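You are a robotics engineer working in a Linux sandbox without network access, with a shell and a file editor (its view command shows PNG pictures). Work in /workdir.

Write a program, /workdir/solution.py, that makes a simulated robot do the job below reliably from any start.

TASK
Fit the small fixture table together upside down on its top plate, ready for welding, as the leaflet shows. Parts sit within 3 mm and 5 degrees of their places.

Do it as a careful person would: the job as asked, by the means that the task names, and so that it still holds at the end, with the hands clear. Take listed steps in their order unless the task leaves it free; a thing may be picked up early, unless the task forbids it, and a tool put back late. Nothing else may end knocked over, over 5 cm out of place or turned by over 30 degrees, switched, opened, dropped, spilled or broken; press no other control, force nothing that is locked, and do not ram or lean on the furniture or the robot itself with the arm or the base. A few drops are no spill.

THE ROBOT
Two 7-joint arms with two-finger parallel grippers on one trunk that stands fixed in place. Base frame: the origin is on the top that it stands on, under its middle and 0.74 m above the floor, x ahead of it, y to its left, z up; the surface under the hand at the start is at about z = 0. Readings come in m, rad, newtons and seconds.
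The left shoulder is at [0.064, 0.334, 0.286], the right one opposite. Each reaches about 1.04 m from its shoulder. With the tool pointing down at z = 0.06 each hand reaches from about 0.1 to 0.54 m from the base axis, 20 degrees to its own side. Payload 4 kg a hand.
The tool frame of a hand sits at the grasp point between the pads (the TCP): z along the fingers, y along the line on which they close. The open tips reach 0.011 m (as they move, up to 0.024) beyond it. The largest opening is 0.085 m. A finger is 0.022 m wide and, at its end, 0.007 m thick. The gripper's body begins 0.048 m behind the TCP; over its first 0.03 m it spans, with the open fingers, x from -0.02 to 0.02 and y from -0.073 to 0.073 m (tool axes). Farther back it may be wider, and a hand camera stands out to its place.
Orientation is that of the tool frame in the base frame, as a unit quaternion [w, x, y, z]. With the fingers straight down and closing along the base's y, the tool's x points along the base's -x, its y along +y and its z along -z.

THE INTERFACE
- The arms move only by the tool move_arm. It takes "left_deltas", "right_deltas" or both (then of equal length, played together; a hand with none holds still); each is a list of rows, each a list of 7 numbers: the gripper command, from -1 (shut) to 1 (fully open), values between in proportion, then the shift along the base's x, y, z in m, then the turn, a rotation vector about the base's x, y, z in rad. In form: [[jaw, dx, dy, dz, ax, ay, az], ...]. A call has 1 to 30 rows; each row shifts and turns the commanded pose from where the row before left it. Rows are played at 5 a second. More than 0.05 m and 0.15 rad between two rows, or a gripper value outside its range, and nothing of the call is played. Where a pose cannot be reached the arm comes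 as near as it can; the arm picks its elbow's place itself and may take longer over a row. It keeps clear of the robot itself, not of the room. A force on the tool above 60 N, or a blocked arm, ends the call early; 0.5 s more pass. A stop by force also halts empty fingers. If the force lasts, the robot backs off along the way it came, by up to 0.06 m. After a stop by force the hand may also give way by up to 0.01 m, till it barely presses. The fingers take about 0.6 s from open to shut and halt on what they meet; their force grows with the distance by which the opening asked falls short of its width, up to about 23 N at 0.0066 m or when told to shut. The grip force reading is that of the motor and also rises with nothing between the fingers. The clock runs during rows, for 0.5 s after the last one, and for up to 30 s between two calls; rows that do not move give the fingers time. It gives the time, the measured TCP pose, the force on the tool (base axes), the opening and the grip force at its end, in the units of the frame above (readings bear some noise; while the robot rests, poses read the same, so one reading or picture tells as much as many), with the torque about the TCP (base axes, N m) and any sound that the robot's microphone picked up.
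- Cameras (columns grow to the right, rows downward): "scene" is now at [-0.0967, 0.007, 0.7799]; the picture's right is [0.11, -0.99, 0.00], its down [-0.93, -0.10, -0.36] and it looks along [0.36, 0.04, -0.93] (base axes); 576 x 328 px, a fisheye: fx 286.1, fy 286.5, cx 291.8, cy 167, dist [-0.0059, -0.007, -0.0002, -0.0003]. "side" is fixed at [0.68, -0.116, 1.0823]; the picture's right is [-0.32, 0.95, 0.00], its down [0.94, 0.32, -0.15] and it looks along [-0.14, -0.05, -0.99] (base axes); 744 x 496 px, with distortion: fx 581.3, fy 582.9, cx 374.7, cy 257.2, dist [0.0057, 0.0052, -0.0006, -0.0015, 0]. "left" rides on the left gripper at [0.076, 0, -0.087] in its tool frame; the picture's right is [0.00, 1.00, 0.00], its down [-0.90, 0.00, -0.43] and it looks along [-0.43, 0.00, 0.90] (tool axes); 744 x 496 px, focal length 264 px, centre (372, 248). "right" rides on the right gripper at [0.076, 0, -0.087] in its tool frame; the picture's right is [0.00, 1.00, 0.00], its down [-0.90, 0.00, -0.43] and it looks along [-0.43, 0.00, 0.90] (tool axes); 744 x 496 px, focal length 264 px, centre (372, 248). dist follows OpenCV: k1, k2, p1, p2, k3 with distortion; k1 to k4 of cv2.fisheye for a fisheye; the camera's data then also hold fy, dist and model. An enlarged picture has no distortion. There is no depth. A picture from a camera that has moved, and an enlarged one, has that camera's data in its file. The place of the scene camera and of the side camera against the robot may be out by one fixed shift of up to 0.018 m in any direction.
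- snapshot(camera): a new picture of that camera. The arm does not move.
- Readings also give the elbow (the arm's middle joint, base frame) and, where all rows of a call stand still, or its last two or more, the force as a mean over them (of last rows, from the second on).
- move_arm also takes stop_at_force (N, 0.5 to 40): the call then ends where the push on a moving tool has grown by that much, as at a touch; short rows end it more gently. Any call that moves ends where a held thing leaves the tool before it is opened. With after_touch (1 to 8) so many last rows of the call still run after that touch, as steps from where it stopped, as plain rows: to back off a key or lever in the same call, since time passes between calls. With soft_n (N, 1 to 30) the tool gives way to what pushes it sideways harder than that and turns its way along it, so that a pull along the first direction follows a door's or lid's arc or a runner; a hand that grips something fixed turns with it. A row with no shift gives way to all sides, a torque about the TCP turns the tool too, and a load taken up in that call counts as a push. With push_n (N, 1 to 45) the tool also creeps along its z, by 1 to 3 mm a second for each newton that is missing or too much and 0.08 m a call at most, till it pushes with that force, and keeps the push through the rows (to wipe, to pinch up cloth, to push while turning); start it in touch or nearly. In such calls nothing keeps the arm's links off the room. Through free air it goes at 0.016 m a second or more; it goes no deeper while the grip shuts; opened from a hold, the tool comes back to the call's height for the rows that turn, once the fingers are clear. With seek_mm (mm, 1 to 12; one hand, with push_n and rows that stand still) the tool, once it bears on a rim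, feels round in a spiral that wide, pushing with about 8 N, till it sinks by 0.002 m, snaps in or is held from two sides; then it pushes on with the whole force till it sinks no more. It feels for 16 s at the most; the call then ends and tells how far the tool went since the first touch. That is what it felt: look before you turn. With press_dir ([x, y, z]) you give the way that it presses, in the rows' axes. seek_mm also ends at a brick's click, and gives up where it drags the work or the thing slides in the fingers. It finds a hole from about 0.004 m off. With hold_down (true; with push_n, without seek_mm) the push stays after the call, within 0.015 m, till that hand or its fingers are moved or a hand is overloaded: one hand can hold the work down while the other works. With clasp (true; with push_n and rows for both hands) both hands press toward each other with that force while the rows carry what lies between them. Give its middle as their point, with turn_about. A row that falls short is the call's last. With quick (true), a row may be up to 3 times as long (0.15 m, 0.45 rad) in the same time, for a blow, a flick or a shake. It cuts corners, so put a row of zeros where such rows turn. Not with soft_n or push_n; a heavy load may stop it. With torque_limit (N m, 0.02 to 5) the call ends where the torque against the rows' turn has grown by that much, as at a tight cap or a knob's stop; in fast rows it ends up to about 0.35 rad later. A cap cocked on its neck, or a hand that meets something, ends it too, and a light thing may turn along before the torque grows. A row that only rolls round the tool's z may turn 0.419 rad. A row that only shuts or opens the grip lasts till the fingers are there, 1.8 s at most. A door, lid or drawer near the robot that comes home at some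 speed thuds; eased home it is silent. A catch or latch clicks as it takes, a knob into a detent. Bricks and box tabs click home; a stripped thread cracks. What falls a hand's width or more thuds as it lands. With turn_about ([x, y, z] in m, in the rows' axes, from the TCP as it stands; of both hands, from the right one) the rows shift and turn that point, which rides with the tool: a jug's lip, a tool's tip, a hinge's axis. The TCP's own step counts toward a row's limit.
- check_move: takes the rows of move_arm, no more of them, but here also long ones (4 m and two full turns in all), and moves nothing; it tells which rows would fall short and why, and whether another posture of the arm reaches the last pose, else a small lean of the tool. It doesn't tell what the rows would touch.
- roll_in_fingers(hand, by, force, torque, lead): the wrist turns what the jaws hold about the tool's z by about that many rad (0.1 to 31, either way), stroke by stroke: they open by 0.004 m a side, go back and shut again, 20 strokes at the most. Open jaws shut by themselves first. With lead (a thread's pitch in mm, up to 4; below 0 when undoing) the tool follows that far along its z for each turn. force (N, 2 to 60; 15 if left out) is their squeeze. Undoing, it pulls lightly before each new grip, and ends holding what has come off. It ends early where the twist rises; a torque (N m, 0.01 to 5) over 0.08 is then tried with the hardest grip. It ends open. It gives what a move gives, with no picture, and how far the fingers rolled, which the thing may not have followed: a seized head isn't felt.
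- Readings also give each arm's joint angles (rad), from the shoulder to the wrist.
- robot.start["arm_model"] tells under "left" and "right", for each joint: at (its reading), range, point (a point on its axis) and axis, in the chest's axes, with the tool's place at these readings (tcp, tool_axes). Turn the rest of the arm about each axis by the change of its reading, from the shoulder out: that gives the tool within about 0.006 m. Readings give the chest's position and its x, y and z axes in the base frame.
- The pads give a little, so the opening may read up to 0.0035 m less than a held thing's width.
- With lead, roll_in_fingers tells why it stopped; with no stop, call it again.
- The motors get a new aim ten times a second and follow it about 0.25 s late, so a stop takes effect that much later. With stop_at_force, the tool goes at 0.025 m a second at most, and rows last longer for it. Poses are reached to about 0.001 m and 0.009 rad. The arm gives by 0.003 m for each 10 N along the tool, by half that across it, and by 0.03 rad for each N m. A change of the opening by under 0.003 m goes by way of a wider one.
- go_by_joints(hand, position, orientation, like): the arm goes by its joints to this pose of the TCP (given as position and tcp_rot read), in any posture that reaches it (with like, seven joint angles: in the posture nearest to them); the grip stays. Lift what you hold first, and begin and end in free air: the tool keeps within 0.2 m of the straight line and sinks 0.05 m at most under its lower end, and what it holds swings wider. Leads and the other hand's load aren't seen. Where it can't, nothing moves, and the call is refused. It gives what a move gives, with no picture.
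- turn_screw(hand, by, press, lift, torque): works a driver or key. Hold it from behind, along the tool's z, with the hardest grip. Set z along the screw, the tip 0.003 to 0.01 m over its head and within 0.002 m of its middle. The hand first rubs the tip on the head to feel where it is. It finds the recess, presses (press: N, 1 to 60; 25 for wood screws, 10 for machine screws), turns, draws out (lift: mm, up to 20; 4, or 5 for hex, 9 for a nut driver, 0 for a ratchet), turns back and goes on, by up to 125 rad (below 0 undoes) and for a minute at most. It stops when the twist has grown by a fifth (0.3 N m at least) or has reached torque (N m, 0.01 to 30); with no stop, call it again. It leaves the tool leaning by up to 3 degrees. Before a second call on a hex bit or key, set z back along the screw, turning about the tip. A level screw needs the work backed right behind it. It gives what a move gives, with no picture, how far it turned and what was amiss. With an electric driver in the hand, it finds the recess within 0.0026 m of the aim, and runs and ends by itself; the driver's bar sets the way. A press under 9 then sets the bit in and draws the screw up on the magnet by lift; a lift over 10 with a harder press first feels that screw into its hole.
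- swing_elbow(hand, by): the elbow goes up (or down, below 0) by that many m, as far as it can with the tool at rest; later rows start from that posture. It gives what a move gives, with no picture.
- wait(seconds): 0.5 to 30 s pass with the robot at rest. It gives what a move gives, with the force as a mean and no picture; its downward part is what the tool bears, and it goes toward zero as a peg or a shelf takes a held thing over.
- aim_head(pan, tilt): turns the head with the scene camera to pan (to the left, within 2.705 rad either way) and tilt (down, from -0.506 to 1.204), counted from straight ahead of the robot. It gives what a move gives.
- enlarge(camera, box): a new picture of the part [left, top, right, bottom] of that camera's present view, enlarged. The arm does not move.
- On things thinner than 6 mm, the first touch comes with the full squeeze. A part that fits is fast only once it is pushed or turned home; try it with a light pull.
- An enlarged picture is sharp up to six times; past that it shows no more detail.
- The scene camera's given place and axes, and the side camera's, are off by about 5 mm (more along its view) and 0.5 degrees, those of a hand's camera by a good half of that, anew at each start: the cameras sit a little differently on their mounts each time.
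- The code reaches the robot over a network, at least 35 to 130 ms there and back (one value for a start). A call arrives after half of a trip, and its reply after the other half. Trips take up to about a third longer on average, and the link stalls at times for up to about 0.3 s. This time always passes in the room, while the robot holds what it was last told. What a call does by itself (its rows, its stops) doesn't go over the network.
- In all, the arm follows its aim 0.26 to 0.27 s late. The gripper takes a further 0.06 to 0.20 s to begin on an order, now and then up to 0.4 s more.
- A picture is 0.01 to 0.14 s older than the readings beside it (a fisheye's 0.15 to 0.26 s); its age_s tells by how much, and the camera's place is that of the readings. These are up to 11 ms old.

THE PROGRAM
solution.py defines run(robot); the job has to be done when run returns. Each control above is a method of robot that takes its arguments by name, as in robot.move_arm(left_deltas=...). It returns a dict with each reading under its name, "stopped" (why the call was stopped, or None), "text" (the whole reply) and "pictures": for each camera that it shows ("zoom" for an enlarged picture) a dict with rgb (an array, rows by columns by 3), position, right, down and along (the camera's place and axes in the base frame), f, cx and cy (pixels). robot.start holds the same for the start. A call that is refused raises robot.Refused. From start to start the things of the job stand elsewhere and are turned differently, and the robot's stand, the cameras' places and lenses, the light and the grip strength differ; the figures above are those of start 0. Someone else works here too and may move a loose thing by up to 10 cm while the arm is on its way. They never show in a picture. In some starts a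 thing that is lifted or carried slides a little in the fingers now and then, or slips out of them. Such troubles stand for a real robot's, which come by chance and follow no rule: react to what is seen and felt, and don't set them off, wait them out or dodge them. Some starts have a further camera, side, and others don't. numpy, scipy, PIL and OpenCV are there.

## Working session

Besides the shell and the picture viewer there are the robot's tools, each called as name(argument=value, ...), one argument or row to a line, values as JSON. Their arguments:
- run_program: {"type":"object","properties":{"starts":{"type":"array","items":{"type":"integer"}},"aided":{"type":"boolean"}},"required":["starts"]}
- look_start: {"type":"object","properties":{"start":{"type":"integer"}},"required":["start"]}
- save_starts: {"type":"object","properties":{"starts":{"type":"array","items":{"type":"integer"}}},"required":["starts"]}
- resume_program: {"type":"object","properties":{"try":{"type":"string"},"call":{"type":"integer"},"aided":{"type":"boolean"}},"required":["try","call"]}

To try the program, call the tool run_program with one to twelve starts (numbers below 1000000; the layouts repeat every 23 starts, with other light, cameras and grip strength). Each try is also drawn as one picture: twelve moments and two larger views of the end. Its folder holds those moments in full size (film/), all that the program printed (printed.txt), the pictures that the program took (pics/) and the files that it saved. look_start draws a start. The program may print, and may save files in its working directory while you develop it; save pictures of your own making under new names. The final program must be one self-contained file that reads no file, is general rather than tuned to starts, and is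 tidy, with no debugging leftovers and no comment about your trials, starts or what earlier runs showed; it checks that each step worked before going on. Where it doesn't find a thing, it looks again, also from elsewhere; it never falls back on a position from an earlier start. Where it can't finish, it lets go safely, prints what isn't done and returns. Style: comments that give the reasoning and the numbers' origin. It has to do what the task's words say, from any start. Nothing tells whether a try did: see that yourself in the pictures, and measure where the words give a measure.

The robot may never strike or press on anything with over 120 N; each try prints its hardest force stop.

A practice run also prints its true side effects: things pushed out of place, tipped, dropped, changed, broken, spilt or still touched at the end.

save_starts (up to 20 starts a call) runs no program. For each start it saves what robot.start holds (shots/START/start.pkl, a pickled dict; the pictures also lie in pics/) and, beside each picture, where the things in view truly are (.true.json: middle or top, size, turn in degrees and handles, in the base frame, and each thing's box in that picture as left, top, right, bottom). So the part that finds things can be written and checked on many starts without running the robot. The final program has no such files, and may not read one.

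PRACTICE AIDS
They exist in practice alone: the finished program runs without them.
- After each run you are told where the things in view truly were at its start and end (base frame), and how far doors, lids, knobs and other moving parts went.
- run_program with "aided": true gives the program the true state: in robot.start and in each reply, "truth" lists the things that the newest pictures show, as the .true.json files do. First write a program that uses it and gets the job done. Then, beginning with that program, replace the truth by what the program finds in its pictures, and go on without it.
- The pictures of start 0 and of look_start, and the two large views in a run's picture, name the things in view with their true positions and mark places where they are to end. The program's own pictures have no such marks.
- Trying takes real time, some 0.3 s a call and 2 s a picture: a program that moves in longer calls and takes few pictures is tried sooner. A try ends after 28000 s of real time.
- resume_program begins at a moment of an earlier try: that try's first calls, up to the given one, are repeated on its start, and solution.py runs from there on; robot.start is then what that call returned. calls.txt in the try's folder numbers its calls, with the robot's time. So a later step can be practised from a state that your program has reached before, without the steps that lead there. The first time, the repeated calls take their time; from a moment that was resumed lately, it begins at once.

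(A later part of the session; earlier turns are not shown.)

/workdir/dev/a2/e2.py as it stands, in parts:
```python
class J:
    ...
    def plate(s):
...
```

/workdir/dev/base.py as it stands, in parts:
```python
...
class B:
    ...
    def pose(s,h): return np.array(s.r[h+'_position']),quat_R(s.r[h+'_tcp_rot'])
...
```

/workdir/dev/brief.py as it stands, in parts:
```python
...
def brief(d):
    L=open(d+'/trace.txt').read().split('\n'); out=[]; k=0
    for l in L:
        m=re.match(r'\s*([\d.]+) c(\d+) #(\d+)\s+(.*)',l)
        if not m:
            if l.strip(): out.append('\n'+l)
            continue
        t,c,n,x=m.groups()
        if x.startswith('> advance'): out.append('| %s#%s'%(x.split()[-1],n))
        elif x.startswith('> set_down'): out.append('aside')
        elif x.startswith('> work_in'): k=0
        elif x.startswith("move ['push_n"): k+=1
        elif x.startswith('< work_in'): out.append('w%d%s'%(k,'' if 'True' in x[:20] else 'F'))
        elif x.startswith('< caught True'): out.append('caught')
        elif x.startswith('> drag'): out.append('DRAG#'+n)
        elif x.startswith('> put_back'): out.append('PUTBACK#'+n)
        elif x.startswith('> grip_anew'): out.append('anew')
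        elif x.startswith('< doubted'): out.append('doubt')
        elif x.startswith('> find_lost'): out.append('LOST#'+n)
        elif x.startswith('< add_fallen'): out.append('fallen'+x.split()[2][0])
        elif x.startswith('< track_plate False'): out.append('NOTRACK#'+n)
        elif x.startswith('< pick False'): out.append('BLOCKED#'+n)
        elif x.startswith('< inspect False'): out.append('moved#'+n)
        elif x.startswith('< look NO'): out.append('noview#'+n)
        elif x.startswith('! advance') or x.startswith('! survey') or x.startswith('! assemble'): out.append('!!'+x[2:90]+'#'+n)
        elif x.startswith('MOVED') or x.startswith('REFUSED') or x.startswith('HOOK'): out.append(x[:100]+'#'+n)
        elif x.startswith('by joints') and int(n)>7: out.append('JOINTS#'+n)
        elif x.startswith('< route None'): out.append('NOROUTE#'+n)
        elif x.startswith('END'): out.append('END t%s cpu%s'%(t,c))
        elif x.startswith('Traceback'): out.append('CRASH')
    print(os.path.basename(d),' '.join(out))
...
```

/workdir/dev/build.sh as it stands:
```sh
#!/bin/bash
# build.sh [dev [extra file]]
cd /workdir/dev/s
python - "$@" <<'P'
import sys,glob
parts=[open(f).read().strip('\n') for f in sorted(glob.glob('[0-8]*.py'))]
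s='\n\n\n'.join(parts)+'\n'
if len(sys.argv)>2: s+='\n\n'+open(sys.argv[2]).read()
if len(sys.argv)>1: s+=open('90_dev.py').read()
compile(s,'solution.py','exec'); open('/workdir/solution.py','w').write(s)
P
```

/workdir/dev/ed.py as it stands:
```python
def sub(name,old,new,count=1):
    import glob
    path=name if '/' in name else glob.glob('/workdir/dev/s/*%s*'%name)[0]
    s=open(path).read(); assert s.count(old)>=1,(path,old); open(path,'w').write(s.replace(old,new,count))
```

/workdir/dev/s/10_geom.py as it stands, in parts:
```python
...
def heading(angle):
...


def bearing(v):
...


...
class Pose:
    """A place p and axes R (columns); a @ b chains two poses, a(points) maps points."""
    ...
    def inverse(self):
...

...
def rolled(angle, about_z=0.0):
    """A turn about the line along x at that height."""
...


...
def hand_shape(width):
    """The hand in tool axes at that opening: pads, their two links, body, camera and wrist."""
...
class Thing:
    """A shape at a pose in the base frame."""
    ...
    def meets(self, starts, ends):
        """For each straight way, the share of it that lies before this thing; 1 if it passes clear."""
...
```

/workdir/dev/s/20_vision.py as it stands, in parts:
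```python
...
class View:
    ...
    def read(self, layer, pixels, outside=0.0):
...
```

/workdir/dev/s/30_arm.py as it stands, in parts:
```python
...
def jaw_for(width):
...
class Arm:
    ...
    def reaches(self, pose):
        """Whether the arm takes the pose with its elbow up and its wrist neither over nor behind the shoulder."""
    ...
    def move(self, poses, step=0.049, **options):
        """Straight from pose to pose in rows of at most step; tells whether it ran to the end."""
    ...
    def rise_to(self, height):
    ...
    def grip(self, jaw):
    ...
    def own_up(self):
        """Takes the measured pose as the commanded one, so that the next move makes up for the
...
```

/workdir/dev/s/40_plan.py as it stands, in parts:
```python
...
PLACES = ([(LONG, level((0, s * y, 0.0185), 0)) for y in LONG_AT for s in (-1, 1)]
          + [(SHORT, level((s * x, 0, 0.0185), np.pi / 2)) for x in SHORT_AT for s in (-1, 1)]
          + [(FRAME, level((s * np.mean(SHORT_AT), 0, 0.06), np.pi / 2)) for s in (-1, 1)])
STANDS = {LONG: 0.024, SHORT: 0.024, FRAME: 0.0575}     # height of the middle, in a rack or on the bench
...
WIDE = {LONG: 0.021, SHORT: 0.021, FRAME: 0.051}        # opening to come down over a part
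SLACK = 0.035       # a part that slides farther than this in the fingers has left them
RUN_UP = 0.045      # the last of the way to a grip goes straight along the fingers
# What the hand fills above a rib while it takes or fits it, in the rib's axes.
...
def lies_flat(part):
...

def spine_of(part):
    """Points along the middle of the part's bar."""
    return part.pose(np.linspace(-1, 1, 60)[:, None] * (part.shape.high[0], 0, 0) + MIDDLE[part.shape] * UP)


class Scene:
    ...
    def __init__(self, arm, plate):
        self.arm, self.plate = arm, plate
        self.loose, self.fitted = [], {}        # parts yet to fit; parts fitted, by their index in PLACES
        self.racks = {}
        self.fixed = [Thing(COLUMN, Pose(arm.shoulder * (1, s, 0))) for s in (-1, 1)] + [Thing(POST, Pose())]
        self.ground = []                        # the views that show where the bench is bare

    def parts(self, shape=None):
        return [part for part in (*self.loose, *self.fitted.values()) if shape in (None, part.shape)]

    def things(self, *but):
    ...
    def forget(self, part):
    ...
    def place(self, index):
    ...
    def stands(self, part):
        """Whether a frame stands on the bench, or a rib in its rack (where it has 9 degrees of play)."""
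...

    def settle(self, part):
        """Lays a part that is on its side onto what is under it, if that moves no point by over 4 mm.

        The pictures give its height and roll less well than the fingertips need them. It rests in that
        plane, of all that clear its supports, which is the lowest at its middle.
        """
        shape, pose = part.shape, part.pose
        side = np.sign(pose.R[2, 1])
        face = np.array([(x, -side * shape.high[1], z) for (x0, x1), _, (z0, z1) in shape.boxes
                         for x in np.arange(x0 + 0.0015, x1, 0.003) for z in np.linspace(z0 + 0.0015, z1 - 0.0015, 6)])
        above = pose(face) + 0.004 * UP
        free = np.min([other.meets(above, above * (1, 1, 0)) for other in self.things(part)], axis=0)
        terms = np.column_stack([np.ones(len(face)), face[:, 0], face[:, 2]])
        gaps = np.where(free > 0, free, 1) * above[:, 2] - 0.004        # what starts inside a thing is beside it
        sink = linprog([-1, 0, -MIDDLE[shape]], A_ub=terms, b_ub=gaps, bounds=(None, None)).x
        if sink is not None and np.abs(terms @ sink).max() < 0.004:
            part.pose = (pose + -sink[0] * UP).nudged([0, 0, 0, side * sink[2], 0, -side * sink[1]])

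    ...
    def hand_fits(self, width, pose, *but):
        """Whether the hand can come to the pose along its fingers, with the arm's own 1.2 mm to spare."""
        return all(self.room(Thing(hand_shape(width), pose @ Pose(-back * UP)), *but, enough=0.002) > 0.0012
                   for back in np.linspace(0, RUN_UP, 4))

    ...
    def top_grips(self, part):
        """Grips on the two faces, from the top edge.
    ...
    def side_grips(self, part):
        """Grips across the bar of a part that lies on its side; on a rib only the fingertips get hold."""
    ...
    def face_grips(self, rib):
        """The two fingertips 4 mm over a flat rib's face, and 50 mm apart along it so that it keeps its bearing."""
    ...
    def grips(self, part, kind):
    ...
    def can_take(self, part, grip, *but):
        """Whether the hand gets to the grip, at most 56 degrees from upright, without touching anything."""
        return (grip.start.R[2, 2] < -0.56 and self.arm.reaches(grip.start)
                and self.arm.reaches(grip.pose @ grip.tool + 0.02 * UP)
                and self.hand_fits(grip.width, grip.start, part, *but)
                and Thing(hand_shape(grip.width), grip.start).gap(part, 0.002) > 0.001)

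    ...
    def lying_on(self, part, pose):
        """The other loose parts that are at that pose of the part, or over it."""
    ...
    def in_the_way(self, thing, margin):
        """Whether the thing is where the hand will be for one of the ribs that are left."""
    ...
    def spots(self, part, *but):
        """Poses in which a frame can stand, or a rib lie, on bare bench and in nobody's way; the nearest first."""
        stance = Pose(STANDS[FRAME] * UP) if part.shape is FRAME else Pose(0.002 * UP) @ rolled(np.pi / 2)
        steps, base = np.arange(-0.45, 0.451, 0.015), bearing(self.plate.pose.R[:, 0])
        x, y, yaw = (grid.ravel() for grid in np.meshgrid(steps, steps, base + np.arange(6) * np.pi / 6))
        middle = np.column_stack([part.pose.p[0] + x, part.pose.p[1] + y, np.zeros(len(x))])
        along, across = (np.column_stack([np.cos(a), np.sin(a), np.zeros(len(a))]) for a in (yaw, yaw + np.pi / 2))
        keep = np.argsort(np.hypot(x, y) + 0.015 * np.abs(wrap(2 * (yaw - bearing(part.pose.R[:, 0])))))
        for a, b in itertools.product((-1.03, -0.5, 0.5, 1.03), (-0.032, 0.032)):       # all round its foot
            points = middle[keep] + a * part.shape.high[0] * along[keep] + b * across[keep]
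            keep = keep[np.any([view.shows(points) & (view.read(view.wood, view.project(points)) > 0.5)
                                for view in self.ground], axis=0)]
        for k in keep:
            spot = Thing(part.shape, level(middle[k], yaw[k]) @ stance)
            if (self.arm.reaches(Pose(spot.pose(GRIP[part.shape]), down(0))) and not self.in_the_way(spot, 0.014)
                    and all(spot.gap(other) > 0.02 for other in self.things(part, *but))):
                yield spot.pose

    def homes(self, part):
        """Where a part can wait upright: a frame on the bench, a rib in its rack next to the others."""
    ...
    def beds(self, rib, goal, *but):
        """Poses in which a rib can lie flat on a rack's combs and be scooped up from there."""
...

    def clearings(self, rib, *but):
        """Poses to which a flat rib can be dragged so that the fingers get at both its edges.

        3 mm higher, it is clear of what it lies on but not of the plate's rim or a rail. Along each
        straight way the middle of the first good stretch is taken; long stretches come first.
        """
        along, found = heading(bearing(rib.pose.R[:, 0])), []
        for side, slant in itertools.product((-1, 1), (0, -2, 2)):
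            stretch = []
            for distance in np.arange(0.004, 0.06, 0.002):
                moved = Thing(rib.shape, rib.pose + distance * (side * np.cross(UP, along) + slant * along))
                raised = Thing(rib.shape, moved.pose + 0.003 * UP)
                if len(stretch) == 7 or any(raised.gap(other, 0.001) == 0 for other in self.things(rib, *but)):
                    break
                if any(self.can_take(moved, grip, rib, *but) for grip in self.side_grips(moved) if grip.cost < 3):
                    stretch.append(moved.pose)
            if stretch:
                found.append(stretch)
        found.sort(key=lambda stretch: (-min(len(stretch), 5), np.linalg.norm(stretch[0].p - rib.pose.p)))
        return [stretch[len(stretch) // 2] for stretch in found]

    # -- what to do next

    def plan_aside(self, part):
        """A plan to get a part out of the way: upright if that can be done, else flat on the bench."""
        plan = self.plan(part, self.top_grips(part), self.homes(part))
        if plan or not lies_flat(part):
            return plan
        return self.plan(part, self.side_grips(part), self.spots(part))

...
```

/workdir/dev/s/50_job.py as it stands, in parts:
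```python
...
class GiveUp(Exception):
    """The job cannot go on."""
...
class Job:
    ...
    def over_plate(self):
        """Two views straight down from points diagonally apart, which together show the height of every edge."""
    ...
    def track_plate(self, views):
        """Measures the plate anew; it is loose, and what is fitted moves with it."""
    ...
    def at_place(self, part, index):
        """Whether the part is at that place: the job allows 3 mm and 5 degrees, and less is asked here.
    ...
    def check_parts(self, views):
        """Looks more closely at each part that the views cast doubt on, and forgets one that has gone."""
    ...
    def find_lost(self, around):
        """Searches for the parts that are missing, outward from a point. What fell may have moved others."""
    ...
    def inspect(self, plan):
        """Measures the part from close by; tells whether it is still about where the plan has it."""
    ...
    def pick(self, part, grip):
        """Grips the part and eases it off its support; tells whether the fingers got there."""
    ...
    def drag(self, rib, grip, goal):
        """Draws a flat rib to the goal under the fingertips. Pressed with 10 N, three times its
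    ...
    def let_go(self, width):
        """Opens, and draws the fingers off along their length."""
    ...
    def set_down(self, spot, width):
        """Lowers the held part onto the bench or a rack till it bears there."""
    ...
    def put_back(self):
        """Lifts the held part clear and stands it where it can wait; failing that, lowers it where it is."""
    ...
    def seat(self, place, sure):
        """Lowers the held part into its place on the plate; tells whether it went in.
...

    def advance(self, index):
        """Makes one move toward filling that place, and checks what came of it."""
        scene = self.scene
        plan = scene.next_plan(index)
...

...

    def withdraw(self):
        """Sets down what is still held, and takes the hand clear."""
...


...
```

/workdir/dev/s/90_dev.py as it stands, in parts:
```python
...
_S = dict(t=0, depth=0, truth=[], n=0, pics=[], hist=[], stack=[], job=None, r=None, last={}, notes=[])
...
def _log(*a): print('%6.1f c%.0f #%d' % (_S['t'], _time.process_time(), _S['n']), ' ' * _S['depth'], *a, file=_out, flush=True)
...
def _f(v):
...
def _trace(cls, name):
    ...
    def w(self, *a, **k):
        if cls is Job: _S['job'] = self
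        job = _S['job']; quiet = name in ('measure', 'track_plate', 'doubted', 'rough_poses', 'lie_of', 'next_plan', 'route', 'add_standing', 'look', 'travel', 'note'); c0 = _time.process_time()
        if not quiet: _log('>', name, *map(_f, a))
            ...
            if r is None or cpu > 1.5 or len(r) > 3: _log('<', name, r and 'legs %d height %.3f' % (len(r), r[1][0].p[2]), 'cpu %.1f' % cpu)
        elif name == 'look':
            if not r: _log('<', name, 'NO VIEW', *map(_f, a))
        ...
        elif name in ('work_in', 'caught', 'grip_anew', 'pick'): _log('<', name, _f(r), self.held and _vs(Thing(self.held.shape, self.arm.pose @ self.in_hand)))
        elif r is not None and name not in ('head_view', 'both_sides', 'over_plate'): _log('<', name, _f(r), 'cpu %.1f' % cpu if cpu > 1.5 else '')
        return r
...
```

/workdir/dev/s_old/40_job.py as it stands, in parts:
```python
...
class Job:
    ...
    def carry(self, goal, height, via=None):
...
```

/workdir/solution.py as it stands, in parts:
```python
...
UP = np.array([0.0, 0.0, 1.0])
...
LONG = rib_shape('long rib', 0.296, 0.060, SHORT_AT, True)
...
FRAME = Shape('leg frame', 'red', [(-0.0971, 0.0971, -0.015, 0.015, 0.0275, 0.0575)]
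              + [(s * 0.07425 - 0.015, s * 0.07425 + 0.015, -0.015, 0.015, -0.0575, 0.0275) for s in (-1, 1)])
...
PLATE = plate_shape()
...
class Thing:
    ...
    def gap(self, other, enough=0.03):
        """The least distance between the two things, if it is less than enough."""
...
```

View /tmp/o.png

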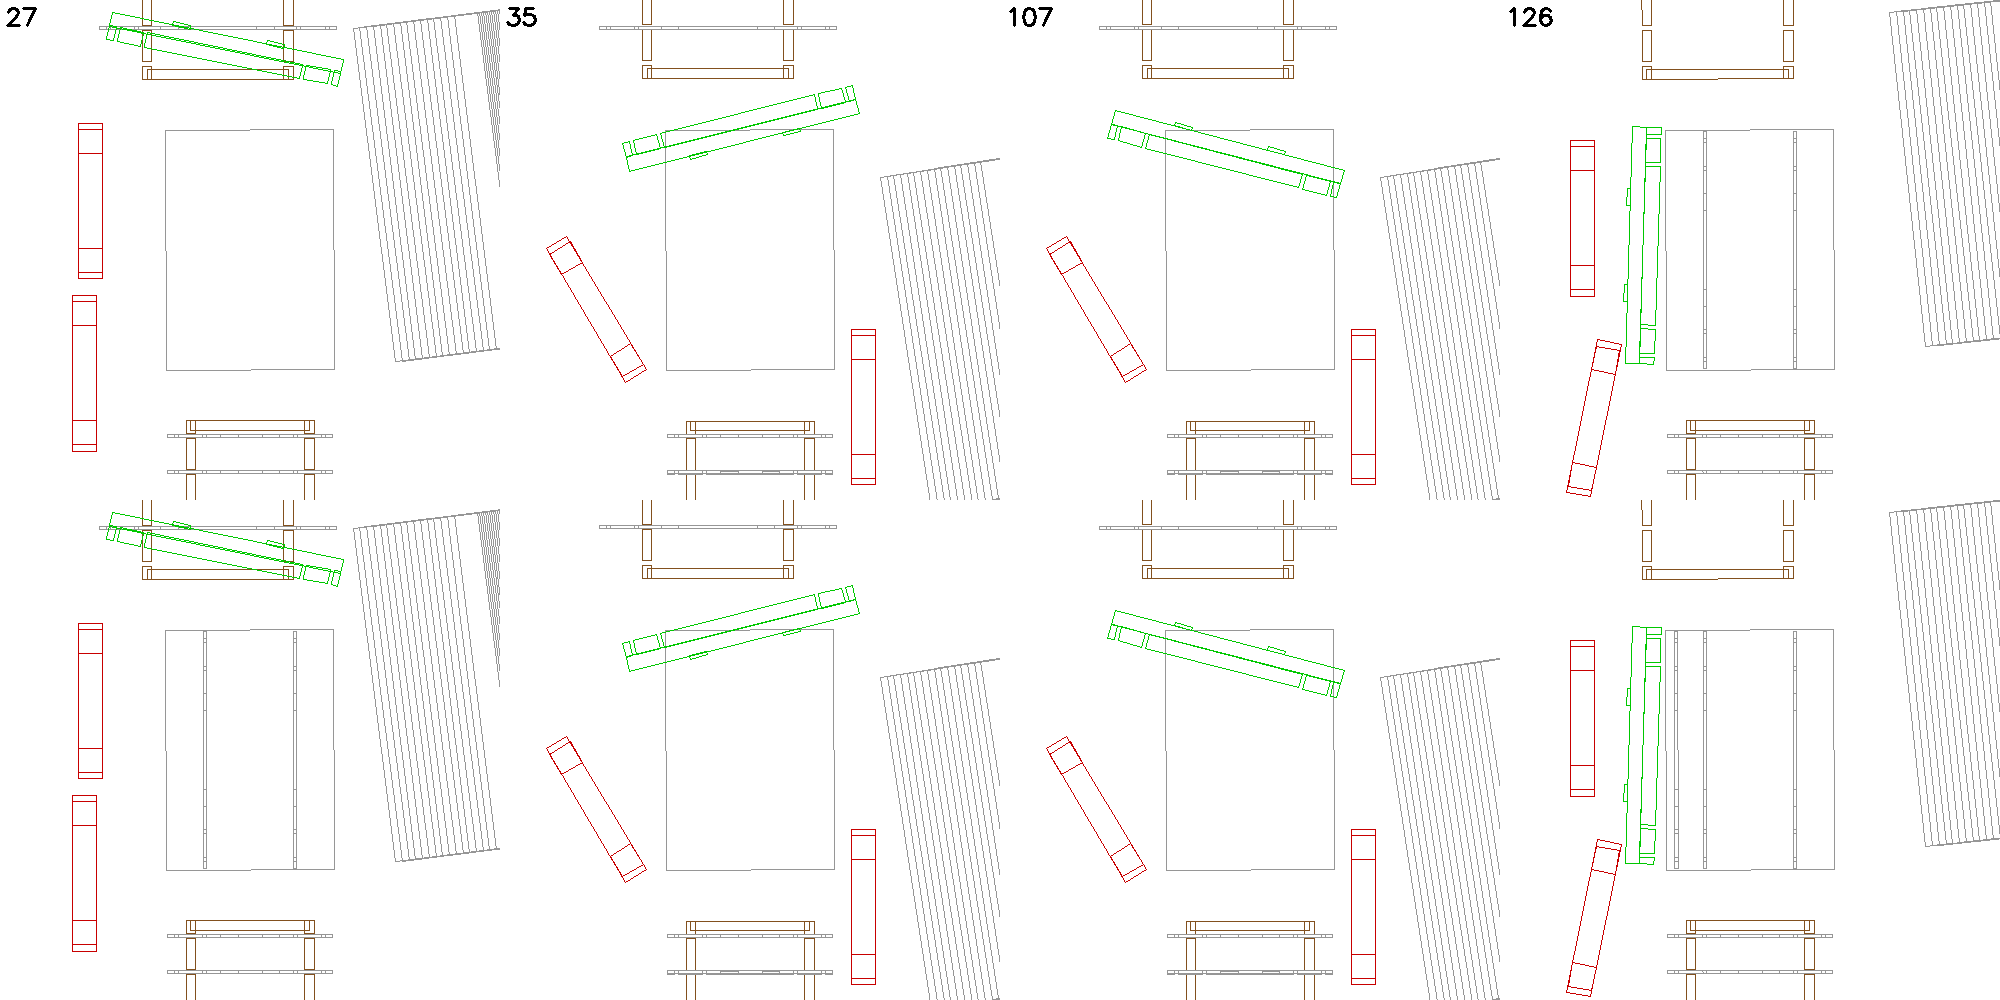

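```bash
cd /workdir && cat > /tmp/e.py <<'E'
exec(open('/workdir/dev/ed.py').read())
s=open('/workdir/dev/s/40_plan.py').read()
i=s.index('    def plan_aside(self, part):')
s=s[:i]+'''    def plan_aside(self, part, *reserved):
        """A plan to get a part out of the way, and clear of the reserved things: upright if it can be, else flat."""
        def clear(poses):
            return (pose for pose in poses if not same_place(pose, part.pose)
                    and all(Thing(part.shape, pose).gap(thing) > 0.02 for thing in reserved))

        plan = self.plan(part, self.top_grips(part), clear(self.homes(part)))
        if plan or not lies_flat(part):
            return plan
        return self.plan(part, self.side_grips(part), clear(self.spots(part)))

    def plan_toward(self, part, goal, *but):
        """A plan to take the part to the goal, or else a step toward a lie in which its top can be gripped."""
        blocking = [other for other in self.lying_on(part, goal) if other not in but]
        plan = self.plan(part, self.top_grips(part), [goal], *but, *blocking)
        if plan or not lies_flat(part):
            return None if blocking else plan
        if part.shape is FRAME:
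            return self.plan(part, self.side_grips(part), self.spots(part, *but), *but)
        if not any(self.can_take(part, grip, *but) for grip in self.side_grips(part)):
            return self.plan(part, self.face_grips(part), self.clearings(part, *but), *but)
        plan = self.plan(part, self.side_grips(part), self.beds(part, goal, *but), *but)
        # While the racks have no room for a bed it waits, but not where the work would box it in.
        if not plan and any(part.gap(other) < 0.002 for other in (self.plate, *self.parts()) if other is not part):
            plan = self.plan(part, self.side_grips(part), self.spots(part, *but), *but)
        return plan if plan and not same_place(plan.goal, part.pose) else None

    def next_plan(self, index):
        """The next move toward filling that place."""
        shape, goal = PLACES[index][0], self.place(index)
        for frame in self.loose if shape is not FRAME else ():
            if frame.shape is FRAME and (not self.stands(frame) or self.in_the_way(frame, 0.006)):
                plan = self.plan_aside(frame)
                if plan:
                    return plan

        def order(part):        # uncovered parts first, of those the fallen ones, then the nearest
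            return self.covered(part), self.stands(part), np.linalg.norm(part.pose.p - self.plate.pose.p)

        parts = sorted((part for part in self.loose if part.shape is shape), key=order)
        for part in parts:
            plan = self.plan_toward(part, goal)
            if plan:
                return plan
        # Another part may lie on the place, or too close for the fingers: then that one has to go first.
        movable = self.loose + [part for part in self.fitted.values() if part.shape is shape]
        for part, other in itertools.product(parts, movable):
            near = other is not part and (part.gap(other, 0.1) < 0.1 or Thing(shape, goal).gap(other, 0.1) < 0.1)
            wish = near and self.plan_toward(part, goal, other)
            if wish:
                hand = hand_shape(wish.grip.width)
                plan = self.plan_aside(other, Thing(shape, wish.goal), Thing(hand, wish.grip.start),
                                       Thing(hand, wish.goal @ wish.grip.tool))
                if plan:
                    return plan
        # The last resort is to drag a fallen rib as far as it goes, toward the plate: it will lie differently then.
        for rib in self.loose:
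            if rib.shape is not FRAME and lies_flat(rib):
                ends = sorted((way[-1] for way in self.drags(rib) if len(way) > 5),
                              key=lambda end: np.linalg.norm(end.p - self.plate.pose.p))
                plan = self.plan(rib, self.face_grips(rib), ends)
                if plan:
                    return plan
        return None
'''
i,j=s.index('    def clearings(self'),s.index('    # -- what to do next')
s=s[:i]+'''    def drags(self, rib, *but):
        """The straight ways, as lists of poses, along which a flat rib can be dragged.

        3 mm higher, it is clear of what it lies on but not of the plate's rim or a rail.
        """
        def free(pose):
            return all(Thing(rib.shape, pose + 0.003 * UP).gap(other, 0.001) > 0 for other in self.things(rib, *but))

        along = heading(bearing(rib.pose.R[:, 0]))
        for side, slant in itertools.product((-1, 1), (0, -2, 2)):
            way = side * np.cross(UP, along) + slant * along
            yield list(itertools.takewhile(free, (rib.pose + far * way for far in np.arange(0.004, 0.06, 0.002))))

    def clearings(self, rib, *but):
        """Poses to which a flat rib can be dragged so that the fingers get at both its edges.

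        Along each way the middle of the first good stretch is taken; long stretches come first.
        """
        def good(pose):
            moved = Thing(rib.shape, pose)
            return any(self.can_take(moved, grip, rib, *but) for grip in self.side_grips(moved) if grip.cost < 3)

        stretches = [list(itertools.islice(filter(good, way), 7)) for way in self.drags(rib, *but)]
        stretches = sorted(filter(None, stretches),
                           key=lambda stretch: (-min(len(stretch), 5), np.linalg.norm(stretch[0].p - rib.pose.p)))
        return [stretch[len(stretch) // 2] for stretch in stretches]

'''+s[j:]
open('/workdir/dev/s/40_plan.py','w').write(s)
sub('plan','''    def settle(self, part):''','''    def covered(self, part):
        spine = spine_of(part)
        return any(other.meets(spine, spine + UP).min() < 1 for other in self.loose if other is not part)

    def settle(self, part):''')
sub('plan','''def spine_of(part):''','''def same_place(a, b):
    return np.linalg.norm(a.p - b.p) < 0.004 and abs(a.R[:, 0] @ b.R[:, 0]) > 0.998 and abs(a.R[2, 2] - b.R[2, 2]) < 0.3


def spine_of(part):''')
sub('plan','''        """Poses in which a frame can stand, or a rib lie, on bare bench and in nobody's way; the nearest first."""
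        stance = Pose(STANDS[FRAME] * UP) if part.shape is FRAME else Pose(0.002 * UP) @ rolled(np.pi / 2)
''','''        """Poses in which a frame can stand, or a rib lie, on bare bench and in nobody's way; the nearest first.
        A long rib also has room along the plate's middle."""
        stance = Pose(STANDS[FRAME] * UP) if part.shape is FRAME else Pose(0.002 * UP) @ rolled(np.pi / 2)
        on_plate = Thing(part.shape, self.plate.pose @ Pose(PLATE.high[2] * UP) @ stance)
        if part.shape is LONG and all(on_plate.gap(other) > 0.02 for other in self.things(part, self.plate, *but)):
            yield on_plate.pose
''')
E
python /tmp/e.py; timeout 560 python dev/t_case.py 27 35 107 126
```

```text
27 020_start5 0 (0.702 0.165 0.035 y79 t113)
   0 long rib (0.702 0.165 0.035 y79 t113) side cost 0.0 -> (0.450 0.135 0.007 y0 t90) cpu 0.1
   0 long rib (0.727 0.175 0.023 y90 t0) top cost 0.0 -> PLACE cpu 0.4
   1 long rib (0.450 0.135 0.007 y0 t90) side cost 0.0 -> (0.728 0.175 0.020 y-90 t90) cpu 0.2
   1 long rib (0.728 0.175 0.020 y-90 t90) top cost 6.0 -> PLACE cpu 0.0
   2 long rib (0.772 0.175 0.023 y90 t0) top cost 0.5 -> PLACE cpu 0.2
   3 long rib (0.817 0.175 0.023 y90 t0) top cost 2.1 -> PLACE cpu 0.1
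35 019_start22 0 (0.600 0.146 0.007 y104 t95)
   0 long rib (0.600 0.146 0.007 y104 t95) side cost 0.0 -> (0.449 0.135 0.007 y0 t90) cpu 0.1
   0 long rib (0.727 0.175 0.024 y90 t0) top cost 0.0 -> PLACE cpu 0.4
   1 long rib (0.449 0.135 0.007 y0 t90) side cost 0.0 -> (0.729 0.175 0.020 y-90 t90) cpu 0.2
   1 long rib (0.729 0.175 0.020 y-90 t90) top cost 6.0 -> PLACE cpu 0.0
   2 long rib (0.772 0.175 0.024 y90 t1) top cost 0.5 -> PLACE cpu 0.2
   3 long rib (0.817 0.175 0.024 y90 t1) top cost 2.2 -> PLACE cpu 0.1
107 019_start22 0 (0.571 0.165 0.007 y75 t90)
   0 long rib (0.571 0.165 0.007 y75 t90) side cost 0.0 -> (0.449 0.135 0.007 y0 t90) cpu 0.1
   0 long rib (0.727 0.175 0.024 y90 t0) top cost 0.0 -> PLACE cpu 0.3
   1 long rib (0.449 0.135 0.007 y0 t90) side cost 0.0 -> (0.729 0.175 0.020 y-90 t90) cpu 0.2
   1 long rib (0.729 0.175 0.020 y-90 t90) top cost 6.0 -> PLACE cpu 0.0
   2 long rib (0.772 0.175 0.024 y90 t1) top cost 0.5 -> PLACE cpu 0.2
   3 long rib (0.817 0.175 0.024 y90 t1) top cost 2.2 -> PLACE cpu 0.1
126 020_start9 2 (0.456 0.270 0.002 y178 t90)
   2 long rib (0.818 0.176 0.023 y90 t0) top cost 2.2 -> PLACE cpu 3.5
   3 leg frame (0.489 0.344 0.058 y0 t0) top cost 0.0 -> (0.609 0.359 0.058 y0 t0) cpu 15.6
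   3 long rib (0.456 0.270 0.002 y178 t90) side cost 2.4 -> (0.750 0.175 0.020 y-90 t90) cpu 0.5
   3 long rib (0.750 0.175 0.020 y-90 t90) top cost 7.0 -> PLACE cpu 0.0
```

```bash
cd /workdir && cat > /tmp/e.py <<'E'
exec(open('/workdir/dev/ed.py').read())
sub('plan','''        self.ground = []                        # the views that show where the bench is bare
''','''        self.ground = []                        # the views that show where the bench is bare
        self.misses = []                        # the kind of each grip that missed a fallen part, and the part's pose
        self.spare = SPARE[0]
''')
sub('plan','''RUN_UP = 0.045 ''','''SPARE = (0.0012, 0.0006, 0.0001)    # room round the hand: the arm's own error; less where nothing else is left
RUN_UP = 0.045 ''')
sub('plan','''"""Whether the hand can come to the pose along its fingers, with the arm's own 1.2 mm to spare."""''','''"""Whether the hand can come to the pose along its fingers."""''')
sub('plan','enough=0.002) > 0.0012','enough=0.002) > self.spare')
sub('plan','''        """Whether the hand gets to the grip, at most 56 degrees from upright, without touching anything."""
        return (grip.start.R[2, 2] < -0.56 and self.arm.reaches(grip.start)
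''','''        """Whether the hand gets to the grip, at most 56 degrees from upright, without touching anything.
        What has missed twice is not tried again."""
        return (grip.start.R[2, 2] < -0.56 and self.arm.reaches(grip.start)
                and sum(kind == grip.kind and same_place(pose, part.pose) for kind, pose in self.misses) < 2
''')
s=open('/workdir/dev/s/50_job.py').read()
i,j=s.index('    def advance(self, index):'),s.index('    def withdraw(self):')
s=s[:i]+'''    def advance(self, plan, index):
        """Makes one move toward filling that place, and checks what came of it."""
        scene, part = self.scene, plan.part
        to_plate = self.at_place(Thing(part.shape, plan.goal), index)
        plan = self.inspect(plan) and scene.plan(part, scene.grips(part, plan.grip.kind), [plan.goal])
        if not plan:
            return
        stands, misses = scene.stands(part), scene.misses
        scene.misses = misses + [(plan.grip.kind, part.pose)] * (not stands)
        if plan.grip.kind == 'face':
            self.drag(part, plan.grip, plan.goal)
        elif self.pick(part, plan.grip):
            scene.misses = misses
            if not to_plate:
                self.set_down(plan.goal, plan.grip.width)
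            elif self.seat(scene.plate.pose.inverse() @ plan.goal, stands):
                self.let_go(WIDE[part.shape] - 0.005)
                scene.fitted[index], part.pose = part, scene.place(index)
                views = self.over_plate()
                self.track_plate(views)
                self.check_parts(views)
            else:
                self.put_back()

    def plan_for(self, index):
        """The next move. While none is found, fallen parts are sought afresh and less room is asked for."""
        scene = self.scene
        for scene.spare in SPARE:
            plan = scene.next_plan(index)
            if plan:
                return plan
            scene.misses = []
            for part in [part for part in scene.loose if not scene.stands(part)]:
                scene.forget(part)
                self.find_lost(part.pose.p)
        raise GiveUp(f'no {PLACES[index][0].name} can be gripped')

    def assemble(self):
        scene, arm = self.scene, self.arm
        for _ in range(60):     # ten parts, and room for mishaps
            if len(scene.parts()) < len(PLACES):
                self.find_lost(arm.pose.p)
            if len(scene.fitted) == len(PLACES):
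                return
            index = min(set(range(len(PLACES))) - set(scene.fitted))
            try:
                self.advance(self.plan_for(index), index)
            except Dropped:
                self.held = None
                arm.own_up()
                arm.rise_to(arm.aim.p[2] + 0.06)
        raise GiveUp('too many tries have failed')

'''+s[j:]
open('/workdir/dev/s/50_job.py','w').write(s)
sub('90_dev',"'lie_of', 'next_plan', 'route',","'lie_of', 'next_plan', 'plan_for', 'route',")
sub('90_dev',"('head_view', 'both_sides', 'over_plate')","('head_view', 'both_sides', 'over_plate', 'plan_for')")
sub('90_dev',"        elif name == 'look':","        elif name == 'next_plan': _log('<', name, _f(r), 'cpu %.1f' % cpu)\n        elif name == 'look':")
sub('/workdir/dev/brief.py',"        elif x.startswith('> set_down')","        elif x.startswith('< next_plan None'): out.append('NOPLAN#'+n)\n        elif x.startswith('> set_down')")
sub('/workdir/dev/brief.py',"out.append('!!'+x[2:90]+'#'+n)","out.append('!!'+(x[2:90] if 'Dropped' not in x else 'drop')+'#'+n)")
E
python /tmp/e.py
cat > dev/hook_drop.py <<'E'
_D = dict(rng=None, left=4, seen=None)
_P = {'long rib': 0.33, 'short rib': 0.33, 'leg frame': 0.6}
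def _HOOK(job, kw):
    """Practice only: opens the fingers for a moment somewhere along a carry."""
    if not job or not job.held or 'travel' not in _S['stack'] or len(kw) > 1: return
    if _D['rng'] is None: _D['rng'] = np.random.default_rng(int(abs(job.robot.start['left_position'][0] + job.robot.start['left_elbow'][1]) * 1e4))
    if _D['seen'] is job.in_hand or 'grip_anew' in _S['stack']: return
    _D['seen'] = job.in_hand; key = list(kw)[0]; rows = [list(r) for r in kw[key]]; rng = _D['rng']
    frame = job.held.shape is FRAME
    if len(rows) < 5 or _D['left'] <= (0 if frame and len(job.scene.fitted) >= 8 else 1) or rng.random() > _P[job.held.shape.name]: return
    _D['left'] -= 1; r = int(rng.integers(0, len(rows) - 1))
    for row in rows[r:r + 3]: row[0] = float(jaw_for(0.05 if frame else 0.022))
    _log('HOOK', job.held.shape.name[:5], '%d/%d' % (r, len(rows)))
    return {key: rows}
E
dev/build.sh dev /workdir/dev/hook_drop.py; (nohup python dev/t_stress.py 100 400 > /tmp/s2.txt 2>&1 &) ; (nohup python dev/t_stress.py 400 520 frames > /tmp/s1.txt 2>&1 &)
```

```text
(no output)
```

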